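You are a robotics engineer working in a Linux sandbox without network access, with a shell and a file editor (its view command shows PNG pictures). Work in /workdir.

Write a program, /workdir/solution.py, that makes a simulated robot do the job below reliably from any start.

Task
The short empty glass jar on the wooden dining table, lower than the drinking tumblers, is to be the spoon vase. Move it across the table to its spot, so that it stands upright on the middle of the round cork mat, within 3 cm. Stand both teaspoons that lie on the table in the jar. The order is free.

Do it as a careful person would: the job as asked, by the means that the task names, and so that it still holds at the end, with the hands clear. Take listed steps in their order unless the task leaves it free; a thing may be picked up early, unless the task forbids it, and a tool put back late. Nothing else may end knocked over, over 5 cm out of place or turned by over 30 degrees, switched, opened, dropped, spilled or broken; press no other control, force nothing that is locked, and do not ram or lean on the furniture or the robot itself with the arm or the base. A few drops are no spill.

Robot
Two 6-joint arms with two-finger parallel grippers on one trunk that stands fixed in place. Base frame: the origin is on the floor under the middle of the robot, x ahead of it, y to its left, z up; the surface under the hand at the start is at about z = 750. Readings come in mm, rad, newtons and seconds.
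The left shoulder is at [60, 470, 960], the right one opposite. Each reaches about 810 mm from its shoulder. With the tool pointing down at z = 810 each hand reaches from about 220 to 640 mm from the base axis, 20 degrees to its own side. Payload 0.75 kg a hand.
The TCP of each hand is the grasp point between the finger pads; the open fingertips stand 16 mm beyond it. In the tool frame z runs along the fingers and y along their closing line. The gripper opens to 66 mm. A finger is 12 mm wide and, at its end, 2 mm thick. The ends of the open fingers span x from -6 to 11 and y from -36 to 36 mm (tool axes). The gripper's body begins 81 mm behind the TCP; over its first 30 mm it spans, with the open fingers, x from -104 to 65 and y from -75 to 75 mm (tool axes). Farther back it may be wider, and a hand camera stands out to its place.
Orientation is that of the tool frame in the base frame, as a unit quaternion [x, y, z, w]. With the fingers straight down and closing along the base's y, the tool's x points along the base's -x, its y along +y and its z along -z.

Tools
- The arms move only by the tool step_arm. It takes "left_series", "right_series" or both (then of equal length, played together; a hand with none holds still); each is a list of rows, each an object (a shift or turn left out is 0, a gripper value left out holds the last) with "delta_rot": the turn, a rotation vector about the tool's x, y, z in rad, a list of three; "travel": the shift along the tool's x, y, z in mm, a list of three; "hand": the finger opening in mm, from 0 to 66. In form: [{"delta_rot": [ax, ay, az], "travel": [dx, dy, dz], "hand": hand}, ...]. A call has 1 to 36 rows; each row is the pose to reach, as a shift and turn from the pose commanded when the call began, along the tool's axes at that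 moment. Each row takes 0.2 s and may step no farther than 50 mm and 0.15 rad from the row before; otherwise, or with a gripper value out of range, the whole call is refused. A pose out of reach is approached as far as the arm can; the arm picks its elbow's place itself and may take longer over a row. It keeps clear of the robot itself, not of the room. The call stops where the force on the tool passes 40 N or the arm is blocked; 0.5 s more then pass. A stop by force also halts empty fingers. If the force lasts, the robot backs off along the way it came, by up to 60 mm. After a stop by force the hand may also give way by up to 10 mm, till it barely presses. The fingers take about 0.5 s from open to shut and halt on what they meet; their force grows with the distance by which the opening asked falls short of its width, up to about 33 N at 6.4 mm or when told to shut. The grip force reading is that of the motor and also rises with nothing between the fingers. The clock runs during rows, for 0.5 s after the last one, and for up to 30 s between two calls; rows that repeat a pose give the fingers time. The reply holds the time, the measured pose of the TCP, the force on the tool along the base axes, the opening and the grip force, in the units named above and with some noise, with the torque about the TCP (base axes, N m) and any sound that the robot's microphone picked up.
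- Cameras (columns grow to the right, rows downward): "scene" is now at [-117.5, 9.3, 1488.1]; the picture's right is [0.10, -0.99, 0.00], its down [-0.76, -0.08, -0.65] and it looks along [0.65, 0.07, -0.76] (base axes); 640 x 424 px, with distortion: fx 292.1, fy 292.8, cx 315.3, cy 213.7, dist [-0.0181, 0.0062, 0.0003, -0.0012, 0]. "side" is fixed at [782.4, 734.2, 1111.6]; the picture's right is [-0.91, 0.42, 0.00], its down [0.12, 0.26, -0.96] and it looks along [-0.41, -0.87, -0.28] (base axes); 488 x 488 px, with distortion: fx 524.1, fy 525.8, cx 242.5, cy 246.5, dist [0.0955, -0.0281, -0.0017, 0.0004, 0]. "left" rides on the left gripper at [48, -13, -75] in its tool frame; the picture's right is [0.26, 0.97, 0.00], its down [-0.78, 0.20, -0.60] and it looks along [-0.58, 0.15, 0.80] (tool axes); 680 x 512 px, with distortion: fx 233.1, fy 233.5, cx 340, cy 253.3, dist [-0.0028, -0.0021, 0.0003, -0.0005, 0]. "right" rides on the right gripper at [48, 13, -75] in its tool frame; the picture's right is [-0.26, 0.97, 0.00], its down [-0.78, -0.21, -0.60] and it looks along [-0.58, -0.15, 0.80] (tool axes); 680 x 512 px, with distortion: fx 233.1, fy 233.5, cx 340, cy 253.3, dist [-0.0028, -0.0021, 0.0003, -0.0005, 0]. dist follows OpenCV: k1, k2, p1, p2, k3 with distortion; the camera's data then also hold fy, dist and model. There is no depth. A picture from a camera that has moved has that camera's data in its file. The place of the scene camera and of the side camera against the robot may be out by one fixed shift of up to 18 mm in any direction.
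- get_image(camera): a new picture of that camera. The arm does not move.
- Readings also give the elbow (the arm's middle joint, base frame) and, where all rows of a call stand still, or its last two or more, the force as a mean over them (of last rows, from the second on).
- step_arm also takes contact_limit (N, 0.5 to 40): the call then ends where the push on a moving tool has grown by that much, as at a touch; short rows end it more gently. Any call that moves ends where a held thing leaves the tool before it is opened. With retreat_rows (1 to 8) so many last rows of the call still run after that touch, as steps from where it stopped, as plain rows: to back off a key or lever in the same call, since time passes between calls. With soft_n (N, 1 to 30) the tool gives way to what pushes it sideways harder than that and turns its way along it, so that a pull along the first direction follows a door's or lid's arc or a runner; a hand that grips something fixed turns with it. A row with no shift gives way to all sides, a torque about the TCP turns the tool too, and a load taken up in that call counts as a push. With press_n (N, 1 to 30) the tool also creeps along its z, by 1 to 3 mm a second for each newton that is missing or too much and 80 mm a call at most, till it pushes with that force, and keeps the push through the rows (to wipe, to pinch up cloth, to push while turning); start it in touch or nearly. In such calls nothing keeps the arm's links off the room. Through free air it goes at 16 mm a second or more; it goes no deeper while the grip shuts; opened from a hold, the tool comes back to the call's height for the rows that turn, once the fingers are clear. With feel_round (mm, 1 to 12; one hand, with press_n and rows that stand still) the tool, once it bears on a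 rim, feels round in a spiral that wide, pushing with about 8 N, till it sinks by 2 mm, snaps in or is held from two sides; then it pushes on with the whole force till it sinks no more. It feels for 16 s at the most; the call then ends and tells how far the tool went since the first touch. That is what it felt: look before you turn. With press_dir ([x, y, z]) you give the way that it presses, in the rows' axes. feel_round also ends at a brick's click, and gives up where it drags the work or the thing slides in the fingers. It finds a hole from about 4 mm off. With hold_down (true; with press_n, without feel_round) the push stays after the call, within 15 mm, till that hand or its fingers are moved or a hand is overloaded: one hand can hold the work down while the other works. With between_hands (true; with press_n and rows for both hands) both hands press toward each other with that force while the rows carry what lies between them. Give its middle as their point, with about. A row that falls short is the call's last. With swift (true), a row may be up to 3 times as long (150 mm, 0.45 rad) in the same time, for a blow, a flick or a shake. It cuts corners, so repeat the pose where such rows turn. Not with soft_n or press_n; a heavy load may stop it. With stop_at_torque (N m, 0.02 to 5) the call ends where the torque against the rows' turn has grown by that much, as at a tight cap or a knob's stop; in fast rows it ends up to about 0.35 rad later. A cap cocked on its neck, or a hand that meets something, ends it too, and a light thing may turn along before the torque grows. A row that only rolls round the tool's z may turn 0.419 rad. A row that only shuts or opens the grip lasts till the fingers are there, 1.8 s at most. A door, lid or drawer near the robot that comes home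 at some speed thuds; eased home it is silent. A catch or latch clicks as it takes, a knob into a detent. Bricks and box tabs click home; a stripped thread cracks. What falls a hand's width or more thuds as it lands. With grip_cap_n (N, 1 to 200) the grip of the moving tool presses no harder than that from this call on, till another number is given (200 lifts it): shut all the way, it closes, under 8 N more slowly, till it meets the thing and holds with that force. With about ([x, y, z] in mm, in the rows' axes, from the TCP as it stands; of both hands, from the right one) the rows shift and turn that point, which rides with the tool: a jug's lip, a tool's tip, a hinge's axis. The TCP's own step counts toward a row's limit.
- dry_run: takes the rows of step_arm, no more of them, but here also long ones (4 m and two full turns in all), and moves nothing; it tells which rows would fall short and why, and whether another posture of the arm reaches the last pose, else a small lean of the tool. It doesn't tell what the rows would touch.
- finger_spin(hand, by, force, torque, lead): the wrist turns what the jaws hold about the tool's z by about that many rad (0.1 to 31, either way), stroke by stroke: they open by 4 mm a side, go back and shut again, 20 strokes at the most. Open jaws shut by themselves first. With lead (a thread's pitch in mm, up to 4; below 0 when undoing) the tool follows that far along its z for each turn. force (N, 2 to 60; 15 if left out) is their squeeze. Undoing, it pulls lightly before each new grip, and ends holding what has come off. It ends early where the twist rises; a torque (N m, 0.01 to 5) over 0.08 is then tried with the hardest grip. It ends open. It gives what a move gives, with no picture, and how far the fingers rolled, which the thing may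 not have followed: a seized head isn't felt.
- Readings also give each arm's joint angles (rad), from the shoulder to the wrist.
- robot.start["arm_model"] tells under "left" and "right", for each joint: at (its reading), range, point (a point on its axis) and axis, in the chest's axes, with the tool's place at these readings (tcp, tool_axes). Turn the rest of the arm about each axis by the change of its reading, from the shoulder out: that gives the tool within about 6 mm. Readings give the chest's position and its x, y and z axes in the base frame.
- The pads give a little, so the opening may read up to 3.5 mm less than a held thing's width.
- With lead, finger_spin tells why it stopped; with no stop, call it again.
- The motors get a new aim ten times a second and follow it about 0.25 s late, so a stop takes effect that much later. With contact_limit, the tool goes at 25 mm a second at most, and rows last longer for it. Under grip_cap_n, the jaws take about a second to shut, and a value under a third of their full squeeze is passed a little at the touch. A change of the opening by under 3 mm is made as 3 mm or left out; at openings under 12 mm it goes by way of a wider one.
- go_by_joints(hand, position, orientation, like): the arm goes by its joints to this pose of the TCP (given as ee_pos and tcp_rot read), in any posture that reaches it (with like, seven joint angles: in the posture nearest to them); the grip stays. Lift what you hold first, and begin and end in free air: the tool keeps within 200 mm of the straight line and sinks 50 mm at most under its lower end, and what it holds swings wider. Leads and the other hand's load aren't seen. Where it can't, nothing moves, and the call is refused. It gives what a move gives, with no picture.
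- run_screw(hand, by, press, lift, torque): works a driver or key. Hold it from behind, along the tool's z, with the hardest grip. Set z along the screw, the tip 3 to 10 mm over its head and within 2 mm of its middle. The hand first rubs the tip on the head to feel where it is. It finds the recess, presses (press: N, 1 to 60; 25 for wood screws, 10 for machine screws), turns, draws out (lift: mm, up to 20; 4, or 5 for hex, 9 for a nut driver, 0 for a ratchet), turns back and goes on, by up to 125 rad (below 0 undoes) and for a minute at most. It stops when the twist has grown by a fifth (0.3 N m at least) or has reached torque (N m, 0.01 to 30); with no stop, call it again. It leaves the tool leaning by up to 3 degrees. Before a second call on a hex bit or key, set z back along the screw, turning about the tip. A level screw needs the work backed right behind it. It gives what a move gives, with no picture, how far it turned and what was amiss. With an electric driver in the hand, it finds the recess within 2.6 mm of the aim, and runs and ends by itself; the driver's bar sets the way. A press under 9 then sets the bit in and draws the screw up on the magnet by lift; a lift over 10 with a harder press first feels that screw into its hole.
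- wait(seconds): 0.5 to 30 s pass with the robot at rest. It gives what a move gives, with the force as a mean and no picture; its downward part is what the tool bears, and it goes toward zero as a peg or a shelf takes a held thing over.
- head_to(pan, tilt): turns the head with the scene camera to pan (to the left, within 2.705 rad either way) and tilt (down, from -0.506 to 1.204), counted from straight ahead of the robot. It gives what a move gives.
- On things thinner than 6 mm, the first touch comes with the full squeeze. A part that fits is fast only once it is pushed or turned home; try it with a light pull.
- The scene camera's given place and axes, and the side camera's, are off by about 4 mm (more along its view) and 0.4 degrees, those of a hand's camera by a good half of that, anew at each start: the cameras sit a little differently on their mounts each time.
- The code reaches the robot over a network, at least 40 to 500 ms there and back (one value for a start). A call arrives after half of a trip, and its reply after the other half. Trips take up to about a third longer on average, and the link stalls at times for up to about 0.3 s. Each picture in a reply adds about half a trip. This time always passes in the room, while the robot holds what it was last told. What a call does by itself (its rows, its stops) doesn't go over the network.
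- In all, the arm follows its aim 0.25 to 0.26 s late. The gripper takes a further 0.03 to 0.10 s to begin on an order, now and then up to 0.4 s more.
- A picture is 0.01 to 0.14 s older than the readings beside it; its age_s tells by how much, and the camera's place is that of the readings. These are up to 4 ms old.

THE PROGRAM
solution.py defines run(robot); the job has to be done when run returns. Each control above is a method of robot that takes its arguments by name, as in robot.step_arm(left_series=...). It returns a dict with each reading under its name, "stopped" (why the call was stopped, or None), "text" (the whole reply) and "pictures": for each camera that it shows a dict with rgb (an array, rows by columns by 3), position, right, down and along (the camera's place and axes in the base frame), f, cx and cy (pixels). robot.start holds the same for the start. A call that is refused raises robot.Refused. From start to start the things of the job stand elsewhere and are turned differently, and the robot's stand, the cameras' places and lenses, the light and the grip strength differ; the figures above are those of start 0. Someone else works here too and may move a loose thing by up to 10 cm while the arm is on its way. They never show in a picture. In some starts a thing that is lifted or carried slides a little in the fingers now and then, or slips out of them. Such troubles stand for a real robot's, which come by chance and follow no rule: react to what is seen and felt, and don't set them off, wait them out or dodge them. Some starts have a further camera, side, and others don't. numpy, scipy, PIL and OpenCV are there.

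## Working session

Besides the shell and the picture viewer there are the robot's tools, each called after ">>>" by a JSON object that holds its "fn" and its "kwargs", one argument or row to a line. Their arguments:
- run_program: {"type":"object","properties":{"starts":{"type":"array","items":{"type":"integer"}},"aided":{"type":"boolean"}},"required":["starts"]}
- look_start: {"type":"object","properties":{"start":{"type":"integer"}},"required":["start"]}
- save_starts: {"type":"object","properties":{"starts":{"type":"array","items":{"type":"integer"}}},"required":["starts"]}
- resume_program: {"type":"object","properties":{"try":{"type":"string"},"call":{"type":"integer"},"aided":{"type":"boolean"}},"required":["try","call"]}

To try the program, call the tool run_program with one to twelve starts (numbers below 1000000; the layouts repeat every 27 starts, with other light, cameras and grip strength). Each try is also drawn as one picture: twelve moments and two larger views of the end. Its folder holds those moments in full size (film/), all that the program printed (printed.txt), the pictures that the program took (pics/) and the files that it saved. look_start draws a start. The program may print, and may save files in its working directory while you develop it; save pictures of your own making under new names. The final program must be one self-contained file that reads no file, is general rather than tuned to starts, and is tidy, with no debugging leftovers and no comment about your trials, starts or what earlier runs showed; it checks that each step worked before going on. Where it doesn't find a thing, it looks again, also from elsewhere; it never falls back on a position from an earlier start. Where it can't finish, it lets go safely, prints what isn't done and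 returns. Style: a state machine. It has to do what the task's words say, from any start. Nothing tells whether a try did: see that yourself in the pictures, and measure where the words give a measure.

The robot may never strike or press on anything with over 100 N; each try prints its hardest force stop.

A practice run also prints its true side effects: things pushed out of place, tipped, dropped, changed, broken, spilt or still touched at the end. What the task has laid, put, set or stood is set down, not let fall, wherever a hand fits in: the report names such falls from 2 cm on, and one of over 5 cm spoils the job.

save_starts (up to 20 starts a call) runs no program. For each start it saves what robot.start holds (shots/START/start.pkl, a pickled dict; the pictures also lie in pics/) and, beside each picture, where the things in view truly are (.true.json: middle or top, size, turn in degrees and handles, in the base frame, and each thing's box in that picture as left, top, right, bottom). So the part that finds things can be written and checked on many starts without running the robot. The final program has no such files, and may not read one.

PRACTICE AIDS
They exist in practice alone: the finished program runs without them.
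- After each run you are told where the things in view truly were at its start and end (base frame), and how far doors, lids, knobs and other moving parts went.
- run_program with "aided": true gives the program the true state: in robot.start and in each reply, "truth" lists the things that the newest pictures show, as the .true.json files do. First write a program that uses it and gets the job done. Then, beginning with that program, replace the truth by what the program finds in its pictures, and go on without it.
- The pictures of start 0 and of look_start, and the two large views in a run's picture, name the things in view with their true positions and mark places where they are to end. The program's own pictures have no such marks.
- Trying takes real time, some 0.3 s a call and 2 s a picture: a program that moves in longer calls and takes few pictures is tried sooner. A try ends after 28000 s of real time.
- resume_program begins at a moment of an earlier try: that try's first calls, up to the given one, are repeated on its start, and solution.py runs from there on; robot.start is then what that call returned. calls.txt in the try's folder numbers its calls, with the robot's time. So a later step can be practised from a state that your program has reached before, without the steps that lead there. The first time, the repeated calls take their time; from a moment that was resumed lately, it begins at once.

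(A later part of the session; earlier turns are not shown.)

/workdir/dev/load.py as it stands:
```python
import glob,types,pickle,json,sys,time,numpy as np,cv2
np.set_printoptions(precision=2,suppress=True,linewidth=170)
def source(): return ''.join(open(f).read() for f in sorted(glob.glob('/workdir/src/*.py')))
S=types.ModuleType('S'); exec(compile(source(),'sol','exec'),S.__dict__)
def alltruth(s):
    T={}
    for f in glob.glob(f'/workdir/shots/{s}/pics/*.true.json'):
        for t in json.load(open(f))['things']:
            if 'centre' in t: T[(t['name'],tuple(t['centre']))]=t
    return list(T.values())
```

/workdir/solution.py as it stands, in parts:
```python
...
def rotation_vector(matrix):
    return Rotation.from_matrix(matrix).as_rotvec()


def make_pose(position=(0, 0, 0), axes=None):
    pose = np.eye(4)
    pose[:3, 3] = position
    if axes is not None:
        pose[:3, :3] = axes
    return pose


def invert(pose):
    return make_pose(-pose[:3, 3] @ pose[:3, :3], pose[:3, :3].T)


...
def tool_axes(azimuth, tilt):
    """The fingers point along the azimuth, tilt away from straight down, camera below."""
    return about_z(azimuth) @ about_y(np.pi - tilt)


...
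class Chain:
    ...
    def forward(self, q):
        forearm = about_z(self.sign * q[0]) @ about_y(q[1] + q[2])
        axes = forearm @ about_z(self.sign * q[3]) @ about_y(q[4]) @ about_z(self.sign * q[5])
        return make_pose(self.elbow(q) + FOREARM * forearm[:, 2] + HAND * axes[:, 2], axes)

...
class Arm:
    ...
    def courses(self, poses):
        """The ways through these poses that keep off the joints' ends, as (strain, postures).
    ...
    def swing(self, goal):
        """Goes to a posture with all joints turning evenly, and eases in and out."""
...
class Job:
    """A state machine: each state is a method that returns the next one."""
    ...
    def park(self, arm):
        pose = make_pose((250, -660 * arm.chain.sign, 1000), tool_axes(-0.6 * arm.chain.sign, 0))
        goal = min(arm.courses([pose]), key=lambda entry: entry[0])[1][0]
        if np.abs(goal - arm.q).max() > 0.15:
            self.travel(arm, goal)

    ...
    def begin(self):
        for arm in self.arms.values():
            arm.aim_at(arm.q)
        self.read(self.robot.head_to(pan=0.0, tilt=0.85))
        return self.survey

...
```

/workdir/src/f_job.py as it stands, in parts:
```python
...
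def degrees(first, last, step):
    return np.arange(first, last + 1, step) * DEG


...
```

```bash
cd /workdir && cat src/f_job.py
```

```text
# ---------------------------------------------------------------------------------- job

TABLE = (500.0, 0.0, 5000.0, TABLE_Z + 22)  # with the flat things on it
LOOSE_UPRIGHT = spread((40, 40, 0.4), (0.3, 0.3, 0))
LOOSE_LYING = spread((40, 40, 0.4), (0.5, 0.3, 30))
LOOSE_PROPPED = spread((40, 40, 7), (8, 6, 30))
LOOSE_IN_HAND = spread((10, 1.5, 14), (8, 15, 3))
LEANING_HANDLES = leaning_handles()
ON_THE_MIDDLE = 18.0
MOST_SETBACKS, MOST_REPEATS = 16, 5


def degrees(first, last, step):
    return np.arange(first, last + 1, step) * DEG


class Job:
    """A state machine: each state is a method that returns the next one."""

    def __init__(self, robot):
        self.robot = robot
        self.belief = Belief()
        self.belief.reset("scene camera", spread(9, 0.45))
        self.arms = {side: Arm(side, robot, self.belief, self.read) for side in ("left", "right")}
        self.read(robot.start)
        self.mat, self.jar, self.spoon = Thing("mat", MAT), Thing("jar", JAR), Thing("spoon", SPOON)
        self.bystanders = []  # upright cylinders: x, y, radius, top
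        self.handles = []  # points along each spoon that stands in the jar, from the jar's foot
        self.doubted = []  # (thing, place) where a closer look showed no such thing
        self.setbacks = []
        self.calibrated = self.jar_placed = False
        self.counted = True
        self.worker = self.held = self.picked_at = self.plan = None

    def run(self):
        state = self.begin
        while state:
            try:
                state = state()
            except Setback as setback:
                print(f"Setback: {setback}.")
                self.setbacks.append(str(setback))
                state = self.let_go if self.patience() > -2 else None
        undone = []
        if not self.jar_placed:
            undone.append("the jar is not on the middle of the mat")
        if len(self.handles) < 2:
            undone.append(f"only {len(self.handles)} of the 2 teaspoons seen standing in the jar")
        print("Not done: " + "; ".join(undone) if undone else "The jar is on the mat, with both teaspoons.")

    def repeats(self):
        """How often the last setback had happened before."""
        return self.setbacks[:-1].count(self.setbacks[-1]) if self.setbacks else 0

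    def patience(self):
        """How many more setbacks may be tried again."""
        most_repeated = max(collections.Counter(self.setbacks).values(), default=0)
        return min(MOST_SETBACKS - len(self.setbacks), MOST_REPEATS - most_repeated)

    # ---- seeing

    def read(self, reply):
        for arm in self.arms.values():
            arm.read(reply)

    def picture(self, camera):
        return self.robot.get_image(camera=camera)["pictures"][camera]

    def view(self, camera):
        return View(self.picture(camera), self.arms, camera)

    def place(self, thing):
        return thing.pose(self.belief)[:3, 3]

    def floor(self, x, y):
        middle = self.place(self.mat)
        return TABLE_Z + MAT_HEIGHT * (np.hypot(x - middle[0], y - middle[1]) < MAT_RADIUS - 15)

    def candidates(self, view, shape, area, count):
        return search(view, self.belief, shape, area, count, bare_table if shape is MAT else self.floor)

    def looseness(self, thing, pose):
        if thing is not self.spoon:
            return LOOSE_UPRIGHT
        ends = carry(pose, [(x, 0, 0) for x in (-SPOON_HALF, 0, SPOON_HALF)])
        on_mat = min(gap(end, self.place(self.mat)) for end in ends) < MAT_RADIUS
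        return LOOSE_PROPPED if on_mat else LOOSE_LYING

    def spot(self, view, thing, area, least=0.45, near=None):
        """Looks for a resting thing in an area of a view, and measures it. True if it is there.

        Of several that show clearly, it takes the one closest to near.
        """
        def merit(score, pose):
            doubts = sum(other is thing and gap(place, pose[:, 3]) < 50 for other, place in self.doubted)
            score -= 0.12 * doubts * (not view.arm)
            return score if near is None or score < 0.62 else 2 - gap(near, pose[:, 3]) / 1000

        for score, pose in sorted(self.candidates(view, thing.shape, area, 3), key=lambda found: -merit(*found)):
            if merit(score, pose) < least or self.is_something_else(view, thing, pose, score):
                continue
            if thing.origin is None:
                thing.put(self.belief, pose, 10 * self.looseness(thing, pose) * (1, 1, 0.1, 0.1, 0.1, 1))
            if track(self.belief, view, thing, pose, self.looseness(thing, pose)):
                return True
        return False

    def is_something_else(self, view, thing, pose, score):
        """Whether a "jar" looks more like a shaker or a tumbler, or a "spoon" is one in the jar."""
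        if thing is self.jar:
            return any(self.candidates(view, shape, around(pose[:, 3], 20), 1)[0][0] > score + 0.05
                       for shape in (SHAKER, TUMBLER))
        if thing is self.spoon:
            to_camera = invert(view.pose(self.belief))
            middle = view.pixels(carry(to_camera, pose[:3, 3]))
            shown = [view.pixels(carry(to_camera, self.place(self.jar) + line)) for line in self.handles]
            return any(np.linalg.norm(pixels - middle, axis=1).min() < 5 for pixels in shown)
        return False

    def confirm(self, view, thing, radius):
        """Measures a thing again, and tells how far it is from where it was thought to be."""
        before = thing.pose(self.belief)
        if not self.spot(view, thing, around(before[:, 3], radius), near=before[:, 3]):
            if radius > 50:
                self.doubted.append((thing, before[:3, 3]))
            raise Setback(f"the {thing.name} does not show where it was")
        change = difference(thing.pose(self.belief), before)
        return np.linalg.norm(change[:3]) + SPOON_HALF * abs(change[5])

    def find(self, thing, scene, near=None):
        """Finds a thing in the scene picture or, failing that, with the hands' cameras."""
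        if near is None and thing.origin is not None and self.spot(scene, thing, around(self.place(thing), 20)):
            return
        if self.spot(scene, thing, WORK_AREA, near=near):
            return
        for x, y in ((480, 0), (420, -280), (420, 280), (620, -300), (620, 300), (620, 0)):
            target = np.array([x, y, TABLE_Z])
            arm = self.arms["left" if y > 0 else "right"]
            self.look_at(arm, target, 380, 15 * DEG)
            seen = self.spot(self.view(arm.side), thing, around(target, 220), least=0.55)
            self.park(arm)
            if seen:
                return
        raise Setback(f"no {thing.name} is to be seen")

    def note_bystanders(self, view, area):
        """Adds the tall things that a view shows, or puts them right."""
        for shape in (SHAKER, TUMBLER):
            for score, pose in self.candidates(view, shape, area, 3):
                if score > 0.5 and gap(pose[:, 3], self.place(self.jar)) > 45:
                    self.bystanders = [old for old in self.bystanders if gap(old, pose[:, 3]) > 25]
                    self.bystanders.append((*pose[:2, 3], shape.radius.max() + 2, TABLE_Z + shape.z[-1] + 8))

    def measure_mount(self, view):
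        def relative(state):
            return invert(view.pose(state)) @ view.arm.tool(state)

        match = Match(view, Fingertips(view.arm.opening), relative(self.belief), relative,
                      {view.name + " camera"}, self.belief, reaches=(12, 5, 2))
        if match.good():
            self.belief.adopt(match.belief)

    def measure_mat(self, view):
        """Measures the mat with a camera so far out that the table seems higher or lower."""
        area = around(self.place(self.mat), 110)
        found = [search(view, self.belief, MAT, area, 1, lambda x, y, rise=rise: bare_table(x, y) + rise)[0]
                 for rise in range(-48, 49, 12)]
        _, shown = max(found, key=lambda entry: entry[0])
        if not track(self.belief, view, self.mat, make_pose((*shown[:2, 3], TABLE_Z)), LOOSE_UPRIGHT, shown=shown):
            self.doubted.append((self.mat, self.place(self.mat)))
            raise Setback("the mat does not show where it was")

    def measure_held_spoon(self, view):
        """Looks for the spoon wherever it can have slid or turned in the fingers."""
        held = self.spoon.own_pose(self.belief)
        poses = np.array([make_pose(TIP + depth * UP, about_y(turn) @ about_z(swing)) @ make_pose(-TIP)
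                          @ held @ make_pose((slide, 0, 0))
                          for turn in degrees(-36, 36, 2) for swing in degrees(-6, 6, 2)
                          for slide in range(-15, 16, 3) for depth in (-3, 0, 3)])
        tool = self.spoon.holder.tool()
        scores = view.scores(HELD_SPOON, invert(view.pose(self.belief)) @ tool @ poses, 3.0)
        return scores.max() > 0.4 and track(self.belief, view, self.spoon, poses[np.argmax(scores)],
                                            LOOSE_IN_HAND, HELD_SPOON)

    # ---- planning

    def other(self, arm):
        return self.arms["left" if arm.side == "right" else "right"]

    def obstacles(self, table=True, jar=True):
        """What each arm has to keep off."""
        fixed = self.bystanders + [TABLE] * table
        if self.jar.origin is not None and not self.jar.holder:
            foot = self.place(self.jar)
            fixed += [(*foot[:2], JAR_RADIUS, foot[2] + JAR_HEIGHT)] * jar
            fixed += [(x, y, 3, z + 6) for line in self.handles for x, y, z in foot + line[:7:3]]
        hands = {arm: carry(arm.tool(), [(-10, 0, -80), (0, 0, -200)]) for arm in self.arms.values()}
        return {arm: fixed + [(x, y, radius, 2000.0) for (x, y, _), radius
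                              in zip(hands[self.other(arm)], (110, 60))] for arm in hands}

    def choose(self, purpose, options, *arguments):
        """The best plan; the more often a setback has come, the more it differs from the last."""
        dice = np.random.default_rng(len(self.setbacks))
        whim = 1.5 * self.repeats()
        plan = best_plan([(cost + whim * dice.random(), *rest) for cost, *rest in options], *arguments)
        if not plan.arm:
            raise Setback(f"no hand can get at {purpose}")
        return plan

    def plan_jar(self):
        start, goal = self.place(self.jar), self.place(self.mat) + MAT_HEIGHT * UP
        route = [np.r_[place[:2], TABLE_Z + CARRY_HEIGHT] for place in jar_route(start, goal, self.bystanders)]

        def poses(_, tilt, azimuths, route):
            grip, down = neck_grip(start, azimuths[0], tilt), neck_grip(goal, azimuths[2], tilt)
            carried = [neck_grip(place, azimuth, tilt) for place, azimuth in zip(route, azimuths)]
            way = [pose for a, b in zip(carried, carried[1:]) for pose in between(a, b, 70, 1)]
            return [outlook(start + 50 * UP, grip[:3, :3], 260), backed(grip, 25, 15), grip, *way,
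                    down, backed(down, 60, 50)]

        options = [(((tilt - 30 * DEG) / 0.3) ** 2 + first**2 + last**2, arm,
                    (tilt, [heading(place - arm.chain.shoulder) + turn
                            for place, turn in zip(route, (first, (first + last) / 2, last))], route))
                   for arm in self.arms.values() for tilt in degrees(10, 73, 7)
                   for first in degrees(-75, 75, 15) for last in degrees(-30, 30, 30)]
        return self.choose("the jar", options, poses, self.obstacles(table=False, jar=False), FULL_OPENING)

    def ways_in(self, arm, in_hand):
        """What best_plan needs to choose how this arm stands a spoon, held so, in the jar."""
        jar = self.place(self.jar)

        def poses(_, azimuth, incline):
            way = way_in(jar, in_hand, azimuth, incline)
            return way + [backed(way[-1], 70, 25)]

        options = [((turn / 0.6) ** 2 + ((incline - 12 * DEG) / 0.08) ** 2, arm,
                    (heading(jar - arm.chain.shoulder) + turn, incline))
                   for turn in degrees(-72, 72, 6) for incline in degrees(4, 24, 4)]
        return options, poses, self.obstacles(), RELEASE_OPENING

    def plan_spoon(self):
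        spoon = self.spoon.pose(self.belief)

        def poses(_, *settings):
            grip = handle_grip(spoon, *settings)
            return [outlook(spoon[:3, 3], grip[:3, :3], 260), shifted(grip, 30 * UP), grip,
                    shifted(grip, 70 * UP)]

        @functools.cache
        def standing_cost(arm, *settings):
            return best_plan(*self.ways_in(arm, invert(handle_grip(spoon, *settings)) @ spoon)).cost

        options = [(((hold + 52) / 9) ** 2 + ((lean - 8 * DEG) / 0.25) ** 2 + roll + (skew / 0.08) ** 2,
                    arm, (hold, lean, roll, skew))
                   for arm in self.arms.values() for hold in (-52, -34) for lean in degrees(-40, 36, 4)
                   for roll in (0, np.pi) for skew in degrees(-30, 30, 6)]
        return self.choose("the spoon", options, poses, self.obstacles(table=False), SPOON_OPENING,
                           lambda arm, *settings: standing_cost(arm, *settings[:3]))

    # ---- moving

    def travel(self, arm, goal):
        """Swings an arm to a posture, by way of raised ones where the direct way lacks room."""
        obstacles = self.obstacles()[arm]

        def raised(q):
            pose = arm.tool(q=q)
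            inward = level(heading(arm.chain.shoulder - pose[:3, 3]))
            yield []
            for lift, back in ((70, 0), (140, 0), (120, 70), (220, 120)):
                for _, course in arm.courses([pose, shifted(pose, lift * UP + back * inward)]):
                    if np.abs(course[0] - q).max() < 0.1:
                        yield [course[1]]

        def merit(route):
            legs = list(zip([arm.q] + route, route))
            rooms = [arm.room(q, obstacles, arm.opening, arm.load) for a, b in legs
                     for q in np.linspace(a, b, 3 + int(np.abs(b - a).max() / 0.12))[1:-1]]
            return min(*rooms, 40) - sum(2 + np.abs(b - a).max() for a, b in legs[1:])

        routes = [[goal]]
        if merit([goal]) < 38:
            routes = [up + down + [goal] for up in raised(arm.q) for down in raised(goal)]
        for q in max(routes, key=merit):
            arm.swing(q)

    def park(self, arm):
        pose = make_pose((250, -660 * arm.chain.sign, 1000), tool_axes(-0.6 * arm.chain.sign, 0))
        goal = min(arm.courses([pose]), key=lambda entry: entry[0])[1][0]
        if np.abs(goal - arm.q).max() > 0.15:
            self.travel(arm, goal)

    def look_at(self, arm, target, distance, tilt, azimuth=None):
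        """Points a hand's camera at target, from about this direction."""
        if azimuth is None:
            azimuth = heading(target - arm.chain.shoulder)
        options = [((turn / 0.3) ** 2 + ((slope - tilt) / 0.2) ** 2, arm, (azimuth + turn, slope))
                   for turn in degrees(-60, 60, 10) for slope in degrees(0, 70, 10)]
        plan = self.choose("a place to look from", options,
                           lambda _, *direction: [outlook(target, tool_axes(*direction), distance)],
                           self.obstacles(), FULL_OPENING)
        self.travel(arm, plan.start)
        if arm.opening < FULL_OPENING - 4:
            arm.grip(FULL_OPENING)

    def take(self, thing, in_hand, sigmas, widths):
        """Shuts the fingers on a thing and checks that they hold it."""
        arm = self.worker
        arm.grip(0.0)
        if not widths[0] < arm.opening < widths[1]:
            raise Setback(f"the fingers have not shut on the {thing.name}")
        self.held, self.picked_at = thing, arm.tool()
        thing.put(self.belief, in_hand, sigmas, arm)

    def check_hold(self):
        if self.worker.opening < 4:
            raise Setback(f"the {self.held.name} has slipped out of the fingers")

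    def release(self):
        """Opens the fingers and draws the hand back."""
        arm, thing = self.worker, self.held
        if thing is self.jar:
            x, y, _ = self.place(thing)
            thing.put(self.belief, make_pose((x, y, self.floor(x, y))), LOOSE_UPRIGHT * (0.1, 0.1, 1, 1, 1, 1))
        elif thing:
            thing.origin = thing.holder = None
        self.held, arm.load = None, NO_LOAD
        arm.grip(FULL_OPENING if thing is self.jar or arm.opening > 45 else max(arm.opening, RELEASE_OPENING))
        pose = arm.tool()
        arm.move(backed(pose, 25, 8))
        arm.withdraw(backed(pose, 45, 32)[:3, 3] - pose[:3, 3])
        self.worker = None

    # ---- states

    def begin(self):
        for arm in self.arms.values():
            arm.aim_at(arm.q)
        self.read(self.robot.head_to(pan=0.0, tilt=0.85))
        return self.survey

    def survey(self):
        """Clears the view, sees how things stand, and picks the next step."""
        for arm in sorted(self.arms.values(), key=lambda arm: arm.chain.sign * arm.tool()[1, 3]):
            self.park(arm)
        scene = self.view("scene")
        self.find(self.mat, scene)
        if not self.calibrated:
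            return self.calibrate
        self.jar_placed = False
        self.find(self.jar, scene)
        self.jar_placed = gap(self.place(self.jar), self.place(self.mat)) < ON_THE_MIDDLE
        if not self.jar_placed:
            self.bystanders = []
            self.note_bystanders(scene, ((230, 950), WORK_AREA[1]))
            return self.approach_jar
        if not self.counted:
            return self.count_spoons
        if len(self.handles) >= 2:
            return None
        self.counted = False
        self.find(self.spoon, scene, near=self.place(self.jar))
        return self.approach_spoon

    def calibrate(self):
        """Each hand looks at its fingertips and at the mat, to learn its errors."""
        for arm in self.arms.values():
            radial = heading(self.place(self.mat) - arm.chain.shoulder)
            for distance, tilt, turn in ((330, 10, 0), (280, 45, 30), (280, 45, -30)):
                self.look_at(arm, self.place(self.mat), distance, tilt * DEG, radial + turn * DEG)
                picture = self.picture(arm.side)
                self.measure_mount(View(picture, self.arms, arm.side, fingers_hide=False))
                self.measure_mat(View(picture, self.arms, arm.side))
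            self.park(arm)
        self.calibrated = True
        return self.survey

    def approach_jar(self):
        plan = self.plan_jar()
        self.travel(plan.arm, plan.start)
        plan.arm.grip(FULL_OPENING)
        view = self.view(plan.arm.side)
        self.confirm(view, self.jar, 130)
        self.note_bystanders(view, around(self.place(self.jar), 220))
        self.plan = self.plan_jar()
        if self.plan.arm is not plan.arm:
            self.park(plan.arm)
        if np.abs(self.plan.start - self.plan.arm.q).max() > 0.12:
            self.travel(self.plan.arm, self.plan.start)
        return self.grip_jar

    def grip_jar(self):
        arm = self.worker = self.plan.arm
        tilt, azimuths, _ = self.plan.settings

        def grip():
            return neck_grip(self.place(self.jar), azimuths[0], tilt)

        arm.grip(FULL_OPENING)
        for back, up in ((65, 25), (25, 15), (18, 11)):
            arm.settle(backed(grip(), back, up), tolerance=back / 8)
            if self.confirm(self.view(arm.side), self.jar, 25) > 12:
                raise Setback("the jar has moved")
        arm.settle(backed(grip(), 10, 6), tolerance=2, step=6)
        arm.settle(grip(), step=6)
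        if np.linalg.norm(arm.miss(grip())) > 4:
            raise Setback("the fingers do not get round the jar's neck")
        in_hand = invert(arm.tool()) @ self.jar.pose(self.belief)
        in_hand[1, 3] = 0
        self.take(self.jar, in_hand, spread((3, 1, 3), (2, 3, 0)), (48, 61))
        return self.carry_jar

    def carry_jar(self):
        arm = self.worker
        tilt, azimuths, route = self.plan.settings
        for place, azimuth in zip(route, azimuths):
            arm.settle(neck_grip(place, azimuth, tilt), tolerance=6)
            self.check_hold()
        return self.set_jar

    def set_jar(self):
        """Lowers the jar onto the mat, while the other hand watches."""
        arm, watcher = self.worker, self.other(self.worker)
        tilt, azimuths, _ = self.plan.settings
        self.look_at(watcher, self.place(self.mat) + 30 * UP, 330, 40 * DEG)
        self.confirm(self.view(watcher.side), self.mat, 120)
        down = neck_grip(self.place(self.mat) + MAT_HEIGHT * UP, azimuths[-1], tilt)
        arm.settle(shifted(down, (CARRY_HEIGHT - MAT_HEIGHT) * UP), tolerance=6)
        self.check_hold()
        if not arm.touch_down(down, 16):
            raise Setback("the jar does not come to rest on the mat")
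        self.release()
        self.confirm(self.view(watcher.side), self.jar, 40)
        return self.survey

    def approach_spoon(self):
        plan = self.plan_spoon()
        self.travel(plan.arm, plan.start)
        plan.arm.grip(FULL_OPENING)
        view = self.view(plan.arm.side)
        moved = self.confirm(view, self.spoon, 130)
        self.note_bystanders(view, around(self.place(self.spoon), 160))
        self.plan = self.plan_spoon()
        if self.plan.arm is not plan.arm:
            self.park(plan.arm)
        if moved > 40 or np.abs(self.plan.start - self.plan.arm.q).max() > 0.3:
            self.travel(self.plan.arm, self.plan.start)
            self.confirm(self.view(self.plan.arm.side), self.spoon, 40)
        return self.grip_spoon

    def grip_spoon(self):
        arm = self.worker = self.plan.arm

        def grip():
            return handle_grip(self.spoon.pose(self.belief), *self.plan.settings)

        arm.grip(SPOON_OPENING)
        for up in (60, 24):
            arm.settle(shifted(grip(), up * UP), tolerance=up / 8)
            pose = self.spoon.pose(self.belief)
            if not track(self.belief, self.view(arm.side), self.spoon, pose, spread((4, 8, 1), (1, 1, 4))):
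                raise Setback("the spoon has moved")
        arm.settle(shifted(grip(), 8 * UP), tolerance=3, step=8)
        arm.touch_down(grip(), 14)
        spoon = self.spoon.pose(self.belief)
        lying = make_pose(spoon[:3, 3], about_z(heading(spoon[:, 0])))
        in_hand = invert(handle_grip(spoon, *self.plan.settings[:3])) @ lying
        self.take(self.spoon, in_hand, spread((3, 1, 4), (4, 4, 1.5)), (7, 19))
        arm.load = np.c_[carry(in_hand, SPOON_BALLS[:, :3]), SPOON_BALLS[:, 3]]
        arm.withdraw(70 * UP)
        self.check_hold()
        return self.carry_spoon

    def carry_spoon(self):
        arm = self.worker
        self.plan = self.choose("the jar's mouth", *self.ways_in(arm, self.spoon.own_pose(self.belief)))
        self.travel(arm, self.plan.start)
        self.check_hold()
        return self.stand_spoon

    def stand_spoon(self):
        """Lowers the spoon into the jar, bowl first, while the other hand watches."""
        arm, watcher = self.worker, self.other(self.worker)

        def way():
            return way_in(self.place(self.jar), self.spoon.own_pose(self.belief), *self.plan.settings)

        self.look_at(watcher, self.place(self.jar) + 120 * UP, 300, 50 * DEG,
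                     self.plan.settings[0] + watcher.chain.sign * 130 * DEG)
        for stage in (0, 1):
            arm.settle(way()[stage], tolerance=5)
            view = self.view(watcher.side)
            self.confirm(view, self.jar, 40)
            if not self.measure_held_spoon(view):
                raise Setback("the spoon does not show in the fingers")
            self.view("scene")
        arm.settle(way()[1], tolerance=4)
        arm.settle(way()[2], tolerance=6, step=8)
        arm.move(way()[3], step=8)
        self.check_hold()
        self.release()
        return self.count_spoons

    def count_spoons(self):
        """Counts the handles that all three cameras see leaning in the jar."""
        bars = []
        for arm in self.arms.values():
            self.look_at(arm, self.place(self.jar) + 80 * UP, 320, 50 * DEG)
        for camera in ("left", "right", "scene"):
            view = self.view(camera)
            if view.arm:
                self.confirm(view, self.jar, 40)
                self.park(view.arm)
            bars.append(view.bars(carry(invert(view.pose(self.belief)), self.place(self.jar) + LEANING_HANDLES)))
        self.handles = LEANING_HANDLES[list(itertools.islice(clearest_bars(bars, 0.5), 2))]
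        self.counted = True
        return self.survey

    def let_go(self):
        """After a setback: takes what is held back to where it came from, and frees the hand."""
        arm = self.worker
        if arm:
            self.read(self.robot.wait(seconds=1.0))
            if self.held and arm.opening > 4:
                for q in arm.trail[:0:-1]:
                    arm.swing(q)
                arm.settle(shifted(self.picked_at, 16 * UP), tolerance=6)
                arm.touch_down(self.picked_at, 20)
            self.release()
        return self.survey if self.patience() > 0 else None


def run(robot):
    Job(robot).run()
```

```bash
cd /workdir && cat dev/wrap.py dev/build.py dev/lg.sh dev/pics.py dev/replay.py dev/t_stand.py; ls runs; ls runs/010_start30 | head -20
```

```text
# ======================================================================= dev wrapper
import pickle as _pk, time as _tm, traceback as _tb
np.set_printoptions(precision=1,suppress=True,linewidth=200)
_L=[]; _OUT=[]; _TRUTH={}; _T=[0]
def say(*a): _OUT.append(f'{_T[0]:6.1f} #{len(_L)} '+' '.join(str(x) for x in a))
class _Rec:
    def __init__(s,r): s._r=r; s.Refused=r.Refused; s.start=r.start; s._note(r.start)
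    def _note(s,rep):
        _T[0]=rep.get('t',_T[0])
        if rep.get('truth'):
            for n in {t['name'] for t in rep['truth']}: _TRUTH[n]=[t for t in rep['truth'] if t['name']==n and 'centre' in t]
    def __getattr__(s,n):
        def f(**k):
            try: rep=getattr(s._r,n)(**k)
            except s.Refused as e: _L.append((n,k,str(e))); raise
            _L.append((n,k,rep)); s._note(rep)
            if rep.get('stopped'): say('STOPPED',rep['stopped'][:110])
            return rep
        return f
def _wrap(cls,name,after=None,before=None):
    o=getattr(cls,name) if cls else globals()[name]
    def f(*a,**k):
        if before: before(*a,**k)
        r=o(*a,**k)
        if after: after(r,*a,**k)
        return r
    f.__name__=name
    if cls: setattr(cls,name,f)
    else: globals()[name]=f
def _err(thing,b):
    p=thing.pose(b); key={'mat':'cork trivet','jar':'empty jelly jar','spoon':'teaspoon'}[thing.name]
    c=p[:3,3]+p[:3,2]*{'mat':6,'jar':44,'spoon':3.5}[thing.name]
    T=_TRUTH.get(key)
    if not T: return f'at {c}'
    t=min(T,key=lambda t:np.linalg.norm(c-t['centre'])); o=f'at {c} err {c-t["centre"]}'
    if thing.name=='spoon' and not thing.holder: o+=f' yaw {(heading(p[:,0])/DEG-t["yaw"]+180)%360-180:.1f}'
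    return o
_M=[None]; _S=[None]
_wrap(Match,'__init__',lambda r,m,*a,**k:_M.__setitem__(0,m))
_wrap(None,'search',lambda r,v,b,sh,area,n,fl:say('  search',v.name,{MAT:'mat',JAR:'jar',SPOON:'spoon',SHAKER:'shaker',TUMBLER:'tumbler'}[sh],*[f'{s:.2f}@{p[0,3]:.0f},{p[1,3]:.0f}' for s,p in r]) if n>1 else None)
_wrap(None,'track',lambda r,b,v,t,*a,**k:say('  track',v.name,t.name,r,f'q{_M[0].quality:.2f} v{_M[0].visible:.2f}','MOVED' if b.mean is _M[0].belief.mean and r else '',_err(t,b),('inhand '+str(b[t.name]*[1,1,1,57,57,57])) if t.holder else ''))
_wrap(Job,'measure_mount',lambda r,j,v:say('  mount',v.name,f'q{_M[0].quality:.2f}',j.belief[v.name+' camera'][:3],'joints',j.belief[v.name+' joints']/DEG))
_wrap(Job,'choose',lambda p,j,why,*a:say('  plan',why,p.arm.side,f'cost {p.cost:.1f}',[int(np.round(np.ravel(x)[0]/(DEG if abs(np.ravel(x)[0])<7 else 1))) for x in p.settings[:4]],np.round(p.start/DEG).astype(int)))
_wrap(Job,'note_bystanders',lambda r,j,*a:say('  bystanders',[tuple(int(x) for x in o[:3]) for o in j.bystanders],'true',[t['centre'][:2] for k in ('salt shaker','pepper shaker') for t in _TRUTH.get(k,[])]))
_cb=clearest_bars
def clearest_bars(bars,least):
    cp=[(a,b.copy(),c) for a,b,c in bars]; o=[]
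    for i in itertools.islice(_cb(cp,0.),3): o.append(' '.join(f'{b[i].mean():.2f}' for _,b,_ in cp)+f' {LEANING_HANDLES[i,0].round()}')
    say('  bars',*o,'true',[t['centre'] for t in _TRUTH.get('teaspoon',[])]); return _cb(bars,least)
_wrap(Arm,'aim_at',lambda r,a,q:say('    aim_at',a.side))
_wrap(Arm,'move',lambda r,a,g,**k:say('    move',a.side[0],np.round(a.tool()[:3,3]).astype(int),'miss',a.miss(g),f'rot{np.linalg.norm(difference(g,a.tool())[3:])/DEG:.1f}','lag',np.round((a.q-a.aim)*1000).astype(int),f'w{a.opening:.1f}'))
_wrap(Arm,'swing',lambda r,a,g:say('    swing',a.side,a.tool()[:3,3],'dq',np.round((a.q-g)*1000).astype(int),f'w{a.opening:.1f}'))
_wrap(Arm,'grip',lambda r,a,w:say('    grip',a.side,w,a.opening))
_wrap(Arm,'touch_down',lambda r,a,g,b:say('  touch',r,a.miss(g)))
_wrap(Setback,'__init__',lambda r,e,m:say('SETBACK',m))
for _n in 'begin survey calibrate approach_jar grip_jar carry_jar set_jar approach_spoon grip_spoon carry_spoon stand_spoon count_spoons let_go'.split():
    if hasattr(Job,_n): _wrap(Job,_n,before=lambda j,_n=_n:say('STATE',_n))
_run=run
def run(robot,save=True):
    t0=_tm.process_time()
    try: _run(_Rec(robot))
    except Exception:
        say(_tb.format_exc()); print(_tb.format_exc()[-600:])
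    say('cpu',_tm.process_time()-t0)
    if save:
        open('log.txt','w').write('\n'.join(_OUT)+'\n'); _pk.dump((robot.start,_L),open('log.pkl','wb'))
import sys; from load import source
open('/workdir/solution.py','w').write(source()+('' if 'final' in sys.argv else open('/workdir/dev/wrap.py').read()))
#!/bin/bash
# lg.sh run [from-pattern] [exclude]
f=$(ls -d /workdir/runs/*$1*/log.txt | tail -1)
sed -n "/${2:-STATE}/,\$p" $f | grep -vE "${3:-zzzz}" | sed 's/  */ /g; s/\[ /[/g' | cut -c1-${4:-150}
from load import *
from replay import sheet
# pics.py zoom crop cols run:n,n ...
z=float(sys.argv[1]); ims=[]
for a in sys.argv[4:]:
    run,ns=a.split(':'); st,L=pickle.load(open(glob.glob(f'runs/*{run}/log.pkl')[0],'rb'))
    for n in map(int,ns.split(',')):
        cam,p=list(L[n-1][2]['pictures'].items())[0]; im=np.asarray(p['rgb'])[...,2::-1].astype(np.uint8)
        c=eval(sys.argv[2]); zz=z
        if isinstance(c,dict): c,zz=c['scene' if cam=='scene' else 'hand']
        if c: x,y,w,h=c; im=im[y:y+h,x:x+w]
        im=cv2.resize(im,None,fx=zz,fy=zz,interpolation=cv2.INTER_CUBIC); cv2.putText(im,f'{run[-2:]} {n} {cam}',(4,14),0,.5,(0,255,255)); ims.append(im)
sheet(ims,int(sys.argv[3]))
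from load import *
class Stop(BaseException): pass
class Fake:
    class Refused(Exception): pass
    def __init__(s,start,L,stop): s.start=start; s.L=L; s.i=0; s.stop=stop
    def __getattr__(s,n):
        def f(**k):
            if s.i>=min(s.stop,len(s.L)) or s.L[s.i][0]!=n: raise Stop
            r=s.L[s.i][2]; s.i+=1
            if isinstance(r,str): raise s.Refused(r)
            return r
        return f
def replay(run,stop=10**6,patch=None):
    """returns module, job, views{call:view}, marks{call:[(pixels,colour)]}"""
    M=types.ModuleType('M'); exec(compile(source()+open('/workdir/dev/wrap.py').read(),'sol','exec'),M.__dict__)
    if patch: patch(M)
    start,L=pickle.load(open(glob.glob(f'/workdir/runs/*{run}*/log.pkl')[0],'rb')); views={}; marks={}; jobs=[]
    def seen(r,v,*a,**k): v.n=len(M._L); views[v.n]=v; v.belief0=M.copy.deepcopy(jobs[0].belief); v.truth=dict(M._TRUTH)
    M._wrap(M.View,'__init__',seen); M._wrap(M.Job,'__init__',before=lambda j,r:jobs.append(j))
    def matched(r,m,v,shape,first,rel,*a,**k):
        marks.setdefault(v.n,[]).append((v.trace(shape,rel(m.belief)[None])[1][0],(0,255,0) if m.good() else (0,0,255)))
    M._wrap(M.Match,'__init__',matched)
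    def searched(r,v,b,shape,*a):
        if r: marks.setdefault(v.n,[]).append((v.trace(shape,(M.invert(v.pose(b))@r[0][1])[None])[1][0],(255,255,0)))
    M._wrap(None,'search',searched)
    try: M.run(Fake(start,L,stop),save=False)
    except Stop: pass
    return M,jobs[0],views,marks
def draw(v,marks,z=1,crop=None):
    im=cv2.resize((v.rgb[...,::-1]*(.6+.4*v.free[...,None])).astype(np.uint8),None,fx=z,fy=z,interpolation=cv2.INTER_CUBIC)
    for px,c in marks:
        for a in px: cv2.circle(im,tuple(np.clip((a+.5)*z,-99,5000).astype(int).tolist()),1,c,-1)
    if crop: x,y,w,h=[int(c*z) for c in crop]; im=im[y:y+h,x:x+w].copy()
    cv2.putText(im,f'{v.n} {v.name}',(4,14),0,.5,(0,255,255)); return im
def sheet(ims,cols=2,path='/workdir/v/a.jpg'):
    h=max(i.shape[0] for i in ims); w=max(i.shape[1] for i in ims)
    ims=[np.pad(i,((0,h-i.shape[0]),(0,w-i.shape[1]),(0,0))) for i in ims]; cols=min(cols,len(ims))
    while len(ims)%cols: ims.append(ims[0]*0)
    cv2.imwrite(path,np.vstack([np.hstack(ims[i:i+cols]) for i in range(0,len(ims),cols)]),[1,88])
if __name__=='__main__':
    ns=[int(a) for a in sys.argv[2].split(',')]
    M,j,V,K=replay(sys.argv[1],max(ns))
    crop=eval(sys.argv[4]) if len(sys.argv)>4 else None
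    print('\n'.join(l[:190] for l in M._OUT if int(l.split('#')[1].split()[0]) in ns))
    sheet([draw(V[n],K.get(n,[]),float(sys.argv[3]) if len(sys.argv)>3 else 1,crop) for n in ns],int(sys.argv[5]) if len(sys.argv)>5 else 2)
from replay import *
run=sys.argv[1]; G=[[int(a) for a in g.split(',')] for g in sys.argv[2:]]
M,j,V,K=replay(run,max(map(max,G))); ims=[]
for g in G:
    b=V[max(g)].belief0; t0=time.time(); H=list(M.standing_handles([V[n] for n in g],b,j.jar.pose(b)[:3,3]))
    print(g,*[f'{s:.2f} {np.round(l[0])}' for s,l in H],f'{time.time()-t0:.1f}s')
    for n in g:
        v=V[n]; T=M.invert(v.pose(b)); c=v.pixels(M.carry(T,j.jar.pose(b)[:3,3]+[0,0,70])); r=45 if n and v.name=='scene' else 110
        ims.append(draw(v,[(v.pixels(M.carry(T,l)),c_) for (s,l),c_ in zip(H,[(0,255,0),(255,255,0),(255,0,255)])],170/r,(max(c[0]-r,0),max(c[1]-r,0),2*r,2*r)))
sheet(ims,3)
003_start2
004_start16
004_start22
004_start3
004_start4
005_start1
006_start1
007_start1
008_start1
008_start5
009_start5
010_start27
010_start29
010_start30
010_start32
calls.txt
film
film.png
log.pkl
log.txt
pics
printed.txt
solution.py
```

```bash
cd /workdir && sed -n 55,70p runs/010_start30/calls.txt | cut -c1-400; cat dev/t_by.py
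```

```text
55 126.7 s step_arm
56 126.7 s get_image
57 128.5 s step_arm
58 130.7 s step_arm
59 130.7 s get_image
60 132.1 s step_arm
61 132.2 s get_image
62 133.2 s step_arm
63 134.0 s step_arm
64 134.8 s step_arm
65 136.1 s step_arm
66 137.7 s wait
67 139.0 s step_arm
68 140.4 s step_arm
69 142.3 s step_arm
70 150.1 s step_arm
from load import *
class R:
    class Refused(Exception): pass
shape=eval(sys.argv[1]); seen=set()
for f in sorted([f for f in glob.glob(f'runs/{sys.argv[2]}/log.pkl') if f>'runs/008'])[::-1]:
    s=f.split('start')[1].split('/')[0]
    if s in seen: continue
    st,L=pickle.load(open(f,'rb')); P=[r for (_,_,q),(n,k,r) in zip(L,L[1:]) if n=='get_image' and k['camera']=='scene' and 'left_ee_pos' in q and q['left_ee_pos'][1]>500 and q['right_ee_pos'][1]<-500]
    if not P: continue
    seen.add(s); R.start=st; j=S.Job(R); v=S.View(P[0]['pictures']['scene'],j.arms,'scene')
    T=[t for t in P[0].get('truth',[]) if 'centre' in t]
    true=[t['centre'] for t in T if ('shaker' if len(shape.z)>3 else 'tumbler') in t['name']]
    f=S.search(v,j.belief,shape,((230,950),(-620,560)),5,S.bare_table)
    print(s,len(true),*[f"{sc:.2f}"+('T' if any(S.gap(t,p[:,3])<25 for t in true) else f'@{p[0,3]:.0f},{p[1,3]:.0f}') for sc,p in f])
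```

```bash
cd /workdir && python3 - <<'E'
import pickle,numpy as np
np.set_printoptions(precision=1,suppress=True,linewidth=200)
st,L=pickle.load(open('runs/010_start30/log.pkl','rb'))
for n in range(57,66):
    c,k,r=L[n-1]
    if c=='step_arm': print(n,r['text'][:520].replace('\n',' | ')); print()
E
dev/lg.sh 010_start30 "STATE approach_spoon" "search" 170 | head -24
```

```text
57 t: 128.5 | left_ee_pos: [292.4, 169.8, 919.4] | left_tcp_rot: [0.954, -0.228, 0.183, 0.061] | left_contact_force: [7.2, -11.6, -2.2] | left_mean force: [7.32, -11.91, -1.96] | left_torque: [0.27, 0.05, 0.05] | left_grip_width: 40.0 | left_finger_force: 0.0 | left_joint angles: [0.997, -0.019, 0.0, 2.14, -0.26, 0.681, -2.438] | left_elbow: [89.0, 425.0, 1260.8] | right_ee_pos: [251.8, -654.9, 1007.7] | right_tcp_rot: [0.312, 0.95, 0.016, 0.014] | right_contact_force: [2.7, -3.4, -1.4] | right_mean force: [3.01, -3.11, -1.1] | right_torque: [-0

58 t: 130.7 | left_ee_pos: [308.5, 164.8, 828.7] | left_tcp_rot: [0.954, -0.231, 0.182, 0.063] | left_contact_force: [1.4, -3.2, 7.2] | left_torque: [0.31, 0.11, 0.12] | left_grip_width: 40.0 | left_finger_force: 0.0 | left_joint angles: [0.96, 0.225, 0.0, 2.197, -0.393, 0.386, -2.318] | left_elbow: [131.9, 368.0, 1239.0] | right_ee_pos: [251.8, -654.9, 1007.8] | right_tcp_rot: [0.312, 0.95, 0.016, 0.014] | right_contact_force: [2.8, -3.7, -1.1] | right_torque: [-0.06, -0.05, 0.01] | right_grip_width: 66.0 | right_finger_force: 0.0 | right_joint a

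60 t: 132.1 | left_ee_pos: [307.6, 165.7, 789.3] | left_tcp_rot: [0.955, -0.23, 0.175, 0.063] | left_contact_force: [-0.5, -1.1, 5.7] | left_torque: [-0.07, 0.03, 0.01] | left_grip_width: 40.0 | left_finger_force: 0.0 | left_joint angles: [0.956, 0.337, 0.0, 2.21, -0.515, 0.279, -2.185] | left_elbow: [149.1, 343.0, 1223.1] | right_ee_pos: [251.7, -654.9, 1007.8] | right_tcp_rot: [0.312, 0.95, 0.016, 0.014] | right_contact_force: [2.1, -2.3, -0.5] | right_torque: [-0.01, -0.05, 0.01] | right_grip_width: 66.0 | right_finger_force: 0.0 | right_joint 

62 t: 133.2 | left_ee_pos: [307.0, 164.4, 776.9] | left_tcp_rot: [0.955, -0.232, 0.175, 0.064] | left_contact_force: [0.8, -2.1, 6.3] | left_torque: [0.27, 0.04, 0.15] | left_grip_width: 40.0 | left_finger_force: 0.0 | left_joint angles: [0.958, 0.375, 0.0, 2.21, -0.579, 0.244, -2.117] | left_elbow: [154.9, 335.1, 1216.8] | left hand out of reach, approached as far as the arm can: row 2 (row 2: the arm would meet the robot's body; short by 3.0 mm and 0.0 rad) | right_ee_pos: [251.5, -654.8, 1007.7] | right_tcp_rot: [0.312, 0.95, 0.016, 0.0

63 t: 134.0 | left_ee_pos: [306.2, 164.5, 775.6] | left_tcp_rot: [0.955, -0.232, 0.173, 0.063] | left_contact_force: [-0.8, 1.4, 4.8] | left_torque: [-0.18, 0.02, -0.02] | left_grip_width: 40.0 | left_finger_force: 0.0 | left_joint angles: [0.96, 0.379, 0.0, 2.21, -0.581, 0.244, -2.114] | left_elbow: [155.0, 333.9, 1217.1] | left hand out of reach, approached as far as the arm can: row 1 (row 1: the arm would meet the robot's body; short by 4.0 mm and 0.0 rad) | right_ee_pos: [251.5, -654.8, 1007.7] | right_tcp_rot: [0.312, 0.95, 0.016, 0.

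64 t: 134.8 | left_ee_pos: [306.1, 164.5, 775.5] | left_tcp_rot: [0.955, -0.231, 0.173, 0.062] | left_contact_force: [0.8, 1.4, 4.7] | left_torque: [-0.24, 0.01, -0.01] | left_grip_width: 40.0 | left_finger_force: 0.1 | left_joint angles: [0.96, 0.379, 0.0, 2.21, -0.581, 0.244, -2.114] | left_elbow: [155.0, 333.9, 1217.1] | left hand out of reach, approached as far as the arm can: row 1 (row 1: the arm would meet the robot's body; short by 4.0 mm and 0.0 rad) | right_ee_pos: [251.5, -654.8, 1007.7] | right_tcp_rot: [0.312, 0.95, 0.016, 0.0

65 t: 136.1 | left_ee_pos: [305.6, 165.1, 775.2] | left_tcp_rot: [0.956, -0.23, 0.172, 0.063] | left_contact_force: [-1.6, 3.8, 3.6] | left_mean force: [-2.06, 3.27, 3.79] | left_torque: [-0.26, -0.06, -0.09] | left_grip_width: 0.0 | left_finger_force: 25.2 | left_joint angles: [0.96, 0.379, 0.0, 2.21, -0.574, 0.246, -2.117] | left_elbow: [155.0, 333.9, 1217.1] | right_ee_pos: [251.5, -654.8, 1007.8] | right_tcp_rot: [0.312, 0.95, 0.016, 0.014] | right_contact_force: [1.5, -2.9, -0.4] | right_mean force: [2.55, -2.79, -0.73] | right_torque: [-0.

 109.5 #50 STATE approach_spoon
 109.5 #50 plan the spoon left cost 3.9 [-52, -4, 0, 0] [48 22 84 0 76 -165]
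 121.9 #52 swing left [355.3 140.5 933.7] dq [3 -1 0 4 2 5] w66.0
 123.0 #53 grip left 66.0 66.0
 123.0 #54 track left spoon True q1.00 v1.00 at [360.4 139.1 753.5] err [-3.6 -0.9 0.5] yaw 0.2 
 123.0 #54 bystanders [(554, -219, 24), (437, 99, 35), (375, 98, 35), (384, 133, 35)] true [[567.0, -270.0], [567.0, -210.0]]
 123.0 #54 plan the spoon left cost 13.4 [-52, 20, 0, 6] [57 0 123 -15 39 -140]
 126.7 #55 swing left [292.8 175.5 919.8] dq [1 -8 -4 -4 1 4] w66.0
 126.7 #56 track left spoon True q1.00 v1.00 at [359.6 139.4 753.6] err [-4.4 -0.6 0.6] yaw 0.3 
 126.7 #56 STATE grip_spoon
 128.5 #57 grip left 40.0 40.0
 130.7 #58 move l [310 172 828] miss [-1. 1.8 -2.9] rot0.7 lag [4 -1 1 -3 0 1] w40.0
 130.7 #59 track left spoon True q1.00 v0.89 at [359.6 139.2 753.6] err [-4.4 -0.8 0.6] yaw 0.3 
 132.1 #60 move l [310 173 789] miss [-1.4 -0. 0.1] rot0.3 lag [0 0 2 0 -1 -2] w40.0
 132.1 #61 track left spoon True q1.00 v0.72 at [359.6 139.2 753.6] err [-4.4 -0.8 0.6] yaw 0.4 
 133.2 #62 move l [309 172 777] miss [-0.9 1. -3.7] rot0.5 lag [-4 -10 2 17 5 -19] w40.0
 134.0 #63 move l [309 172 775] miss [0. 0.9 -2.2] rot0.3 lag [-4 -17 2 27 5 -30] w40.0
 134.8 #64 move l [309 172 775] miss [0. 0.9 -4. ] rot0.3 lag [-4 -29 2 47 10 -52] w40.0
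 134.8 #64 touch True [0. 0.9 -10.2]
 136.1 #65 grip left 0.0 0.0
 136.1 #65 SETBACK the fingers have not shut on the spoon
 136.1 #65 STATE let_go
 139.0 #67 grip left 26.0 25.9
 140.4 #68 move l [301 174 816] miss [-0.8 1.6 -9.4] rot0.6 lag [-5 6 -3 29 13 -35] w25.9
```

```bash
cd /workdir && python3 - <<'E'
import pickle,numpy as np,glob,re
np.set_printoptions(precision=0,suppress=True,linewidth=200)
for f in sorted(glob.glob('runs/0*/log.pkl')):
    if f<'runs/008': continue
    st,L=pickle.load(open(f,'rb'))
    for n,(c,k,r) in enumerate(L,1):
        if isinstance(r,dict) and 'out of reach' in r['text']:
            for l in r['text'].split('\n'):
                if 'out of reach' in l:
                    s=l.split()[0]
                    print(f[5:16],n,s,np.round(r[s+'_ee_pos']),np.degrees(np.delete(r[s+'_joint angles'],2)),l.split('can:')[1][:150])
print([k for k in L[61][2].keys()])
print(st['arm_model'].keys() if isinstance(st['arm_model'],dict) else '')
E
```

```text
010_start30 62 left [307. 164. 777.] [  55.   21.  127.  -33.   14. -121.]  row 2 (row 2: the arm would meet the robot's body; short by 3.0 mm and 0.0 rad)
010_start30 63 left [306. 164. 776.] [  55.   22.  127.  -33.   14. -121.]  row 1 (row 1: the arm would meet the robot's body; short by 4.0 mm and 0.0 rad)
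010_start30 64 left [306. 164. 776.] [  55.   22.  127.  -33.   14. -121.]  row 1 (row 1: the arm would meet the robot's body; short by 4.0 mm and 0.0 rad)
['stopped', 'text', 't', 'left_ee_pos', 'left_tcp_rot', 'left_contact_force', 'left_torque', 'left_grip_width', 'left_finger_force', 'left_joint angles', 'left_elbow', 'right_ee_pos', 'right_tcp_rot', 'right_contact_force', 'right_torque', 'right_grip_width', 'right_finger_force', 'right_joint angles', 'right_elbow', "right joints allow a turn about the tool's z of", 'chest position', 'chest axes', 'head pan, tilt', 'truth', 'pictures']
dict_keys(['left', 'right'])
```

```bash
cd /workdir && ls runs/010_start30/film | head -30
```

```text
00_0s.png
01_27s.png
02_58s.png
03_83s.png
04_110s.png
05_134s.png
06_175s.png
07_199s.png
08_224s.png
09_250s.png
10_279s.png
11_301s.png
```

View /workdir/runs/010_start30/film/05_134s.png

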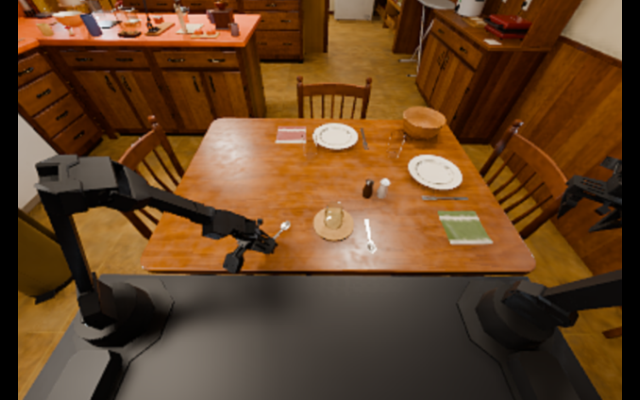

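```bash
cd /workdir && cat dev/load.py && python3 - <<'E'
import sys; sys.path.insert(0,'dev')
from load import source
open('solution.py','w').write(source()+'''

def run(robot):
    import pickle
    j=Job(robot); j.begin(); out=[]
    for a in j.arms.values(): j.park(a)
    a=j.arms['left']
    for y in (100,250):
      for az,tilt in ((-1.0,0),(0,0),(-2.0,0),(0,0.5),(-0.6,0.9)):
        top=make_pose((380,y,1000),tool_axes(az,tilt))
        c=list(a.courses([top]))
        if not c: continue
        a.swing(min(c,key=lambda e:e[0])[1][0]); now=a.chain.forward(a.aim)
        for z in (760,800,850,900):
            P=[make_pose((x,y,z),top[:3,:3]) for x in range(420,100,-10)]
            rows=[{"travel": r[:3,3].tolist(),"delta_rot":rotation_vector(r[:3,:3]).tolist()} for r in invert(now)@np.array(P)]
            try: t=robot.dry_run(left_series=rows)['text']
            except robot.Refused as e: t=str(e)
            out.append((y,az,tilt,z,P,t))
    pickle.dump(out,open('dry.pkl','wb'))
''')
E
```

```text
import glob,types,pickle,json,sys,time,numpy as np,cv2
np.set_printoptions(precision=2,suppress=True,linewidth=170)
def source(): return ''.join(open(f).read() for f in sorted(glob.glob('/workdir/src/*.py')))
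S=types.ModuleType('S'); exec(compile(source(),'sol','exec'),S.__dict__)
def alltruth(s):
    T={}
    for f in glob.glob(f'/workdir/shots/{s}/pics/*.true.json'):
        for t in json.load(open(f))['things']:
            if 'centre' in t: T[(t['name'],tuple(t['centre']))]=t
    return list(T.values())
```

>>> {"fn": "run_program", "kwargs": {
  "starts": [30],
  "aided": true
}}

```text
start 30: the program ran to its end; ended at 51 s after 50 calls; force stops 0; side effects: none; picture: runs/011_start30/film.png
truly, at the start (base frame, mm): empty jelly jar middle [375.0, -340.0, 794.0], turned 89.0 degrees; cork trivet middle [415.0, -65.0, 756.0], turned 106.0 degrees; teaspoon middle [364.0, 140.0, 753.0], turned -35.0 degrees; teaspoon middle [367.0, -190.0, 753.0], turned 180.0 degrees; salt shaker middle [567.0, -270.0, 792.0], turned 90.0 degrees; pepper shaker middle [567.0, -210.0, 792.0], turned 90.0 degrees; napkin middle [410.0, -550.0, 752.0], its own corners [[486.0, -627.0, 751.0], [487.0, -620.0, 752.0], [481.0, -622.0, 753.0], [480.0, -623.0, 754.0]], 26% lying open
truly, at the end (base frame, mm): empty jelly jar middle [375.0, -340.0, 794.0], turned 89.0 degrees; cork trivet middle [415.0, -65.0, 756.0], turned 106.0 degrees; teaspoon middle [364.0, 140.0, 753.0], turned -35.0 degrees; window stand middle [3260.0, 2500.0, 390.0], turned 0.0 degrees; teaspoon middle [367.0, -190.0, 753.0], turned 180.0 degrees; napkin middle [410.0, -550.0, 752.0], its own corners [[486.0, -627.0, 751.0], [487.0, -620.0, 752.0], [481.0, -622.0, 753.0], [480.0, -623.0, 754.0]], 26% lying open; fork middle [550.0, -530.0, 752.0], turned 90.0 degrees
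```

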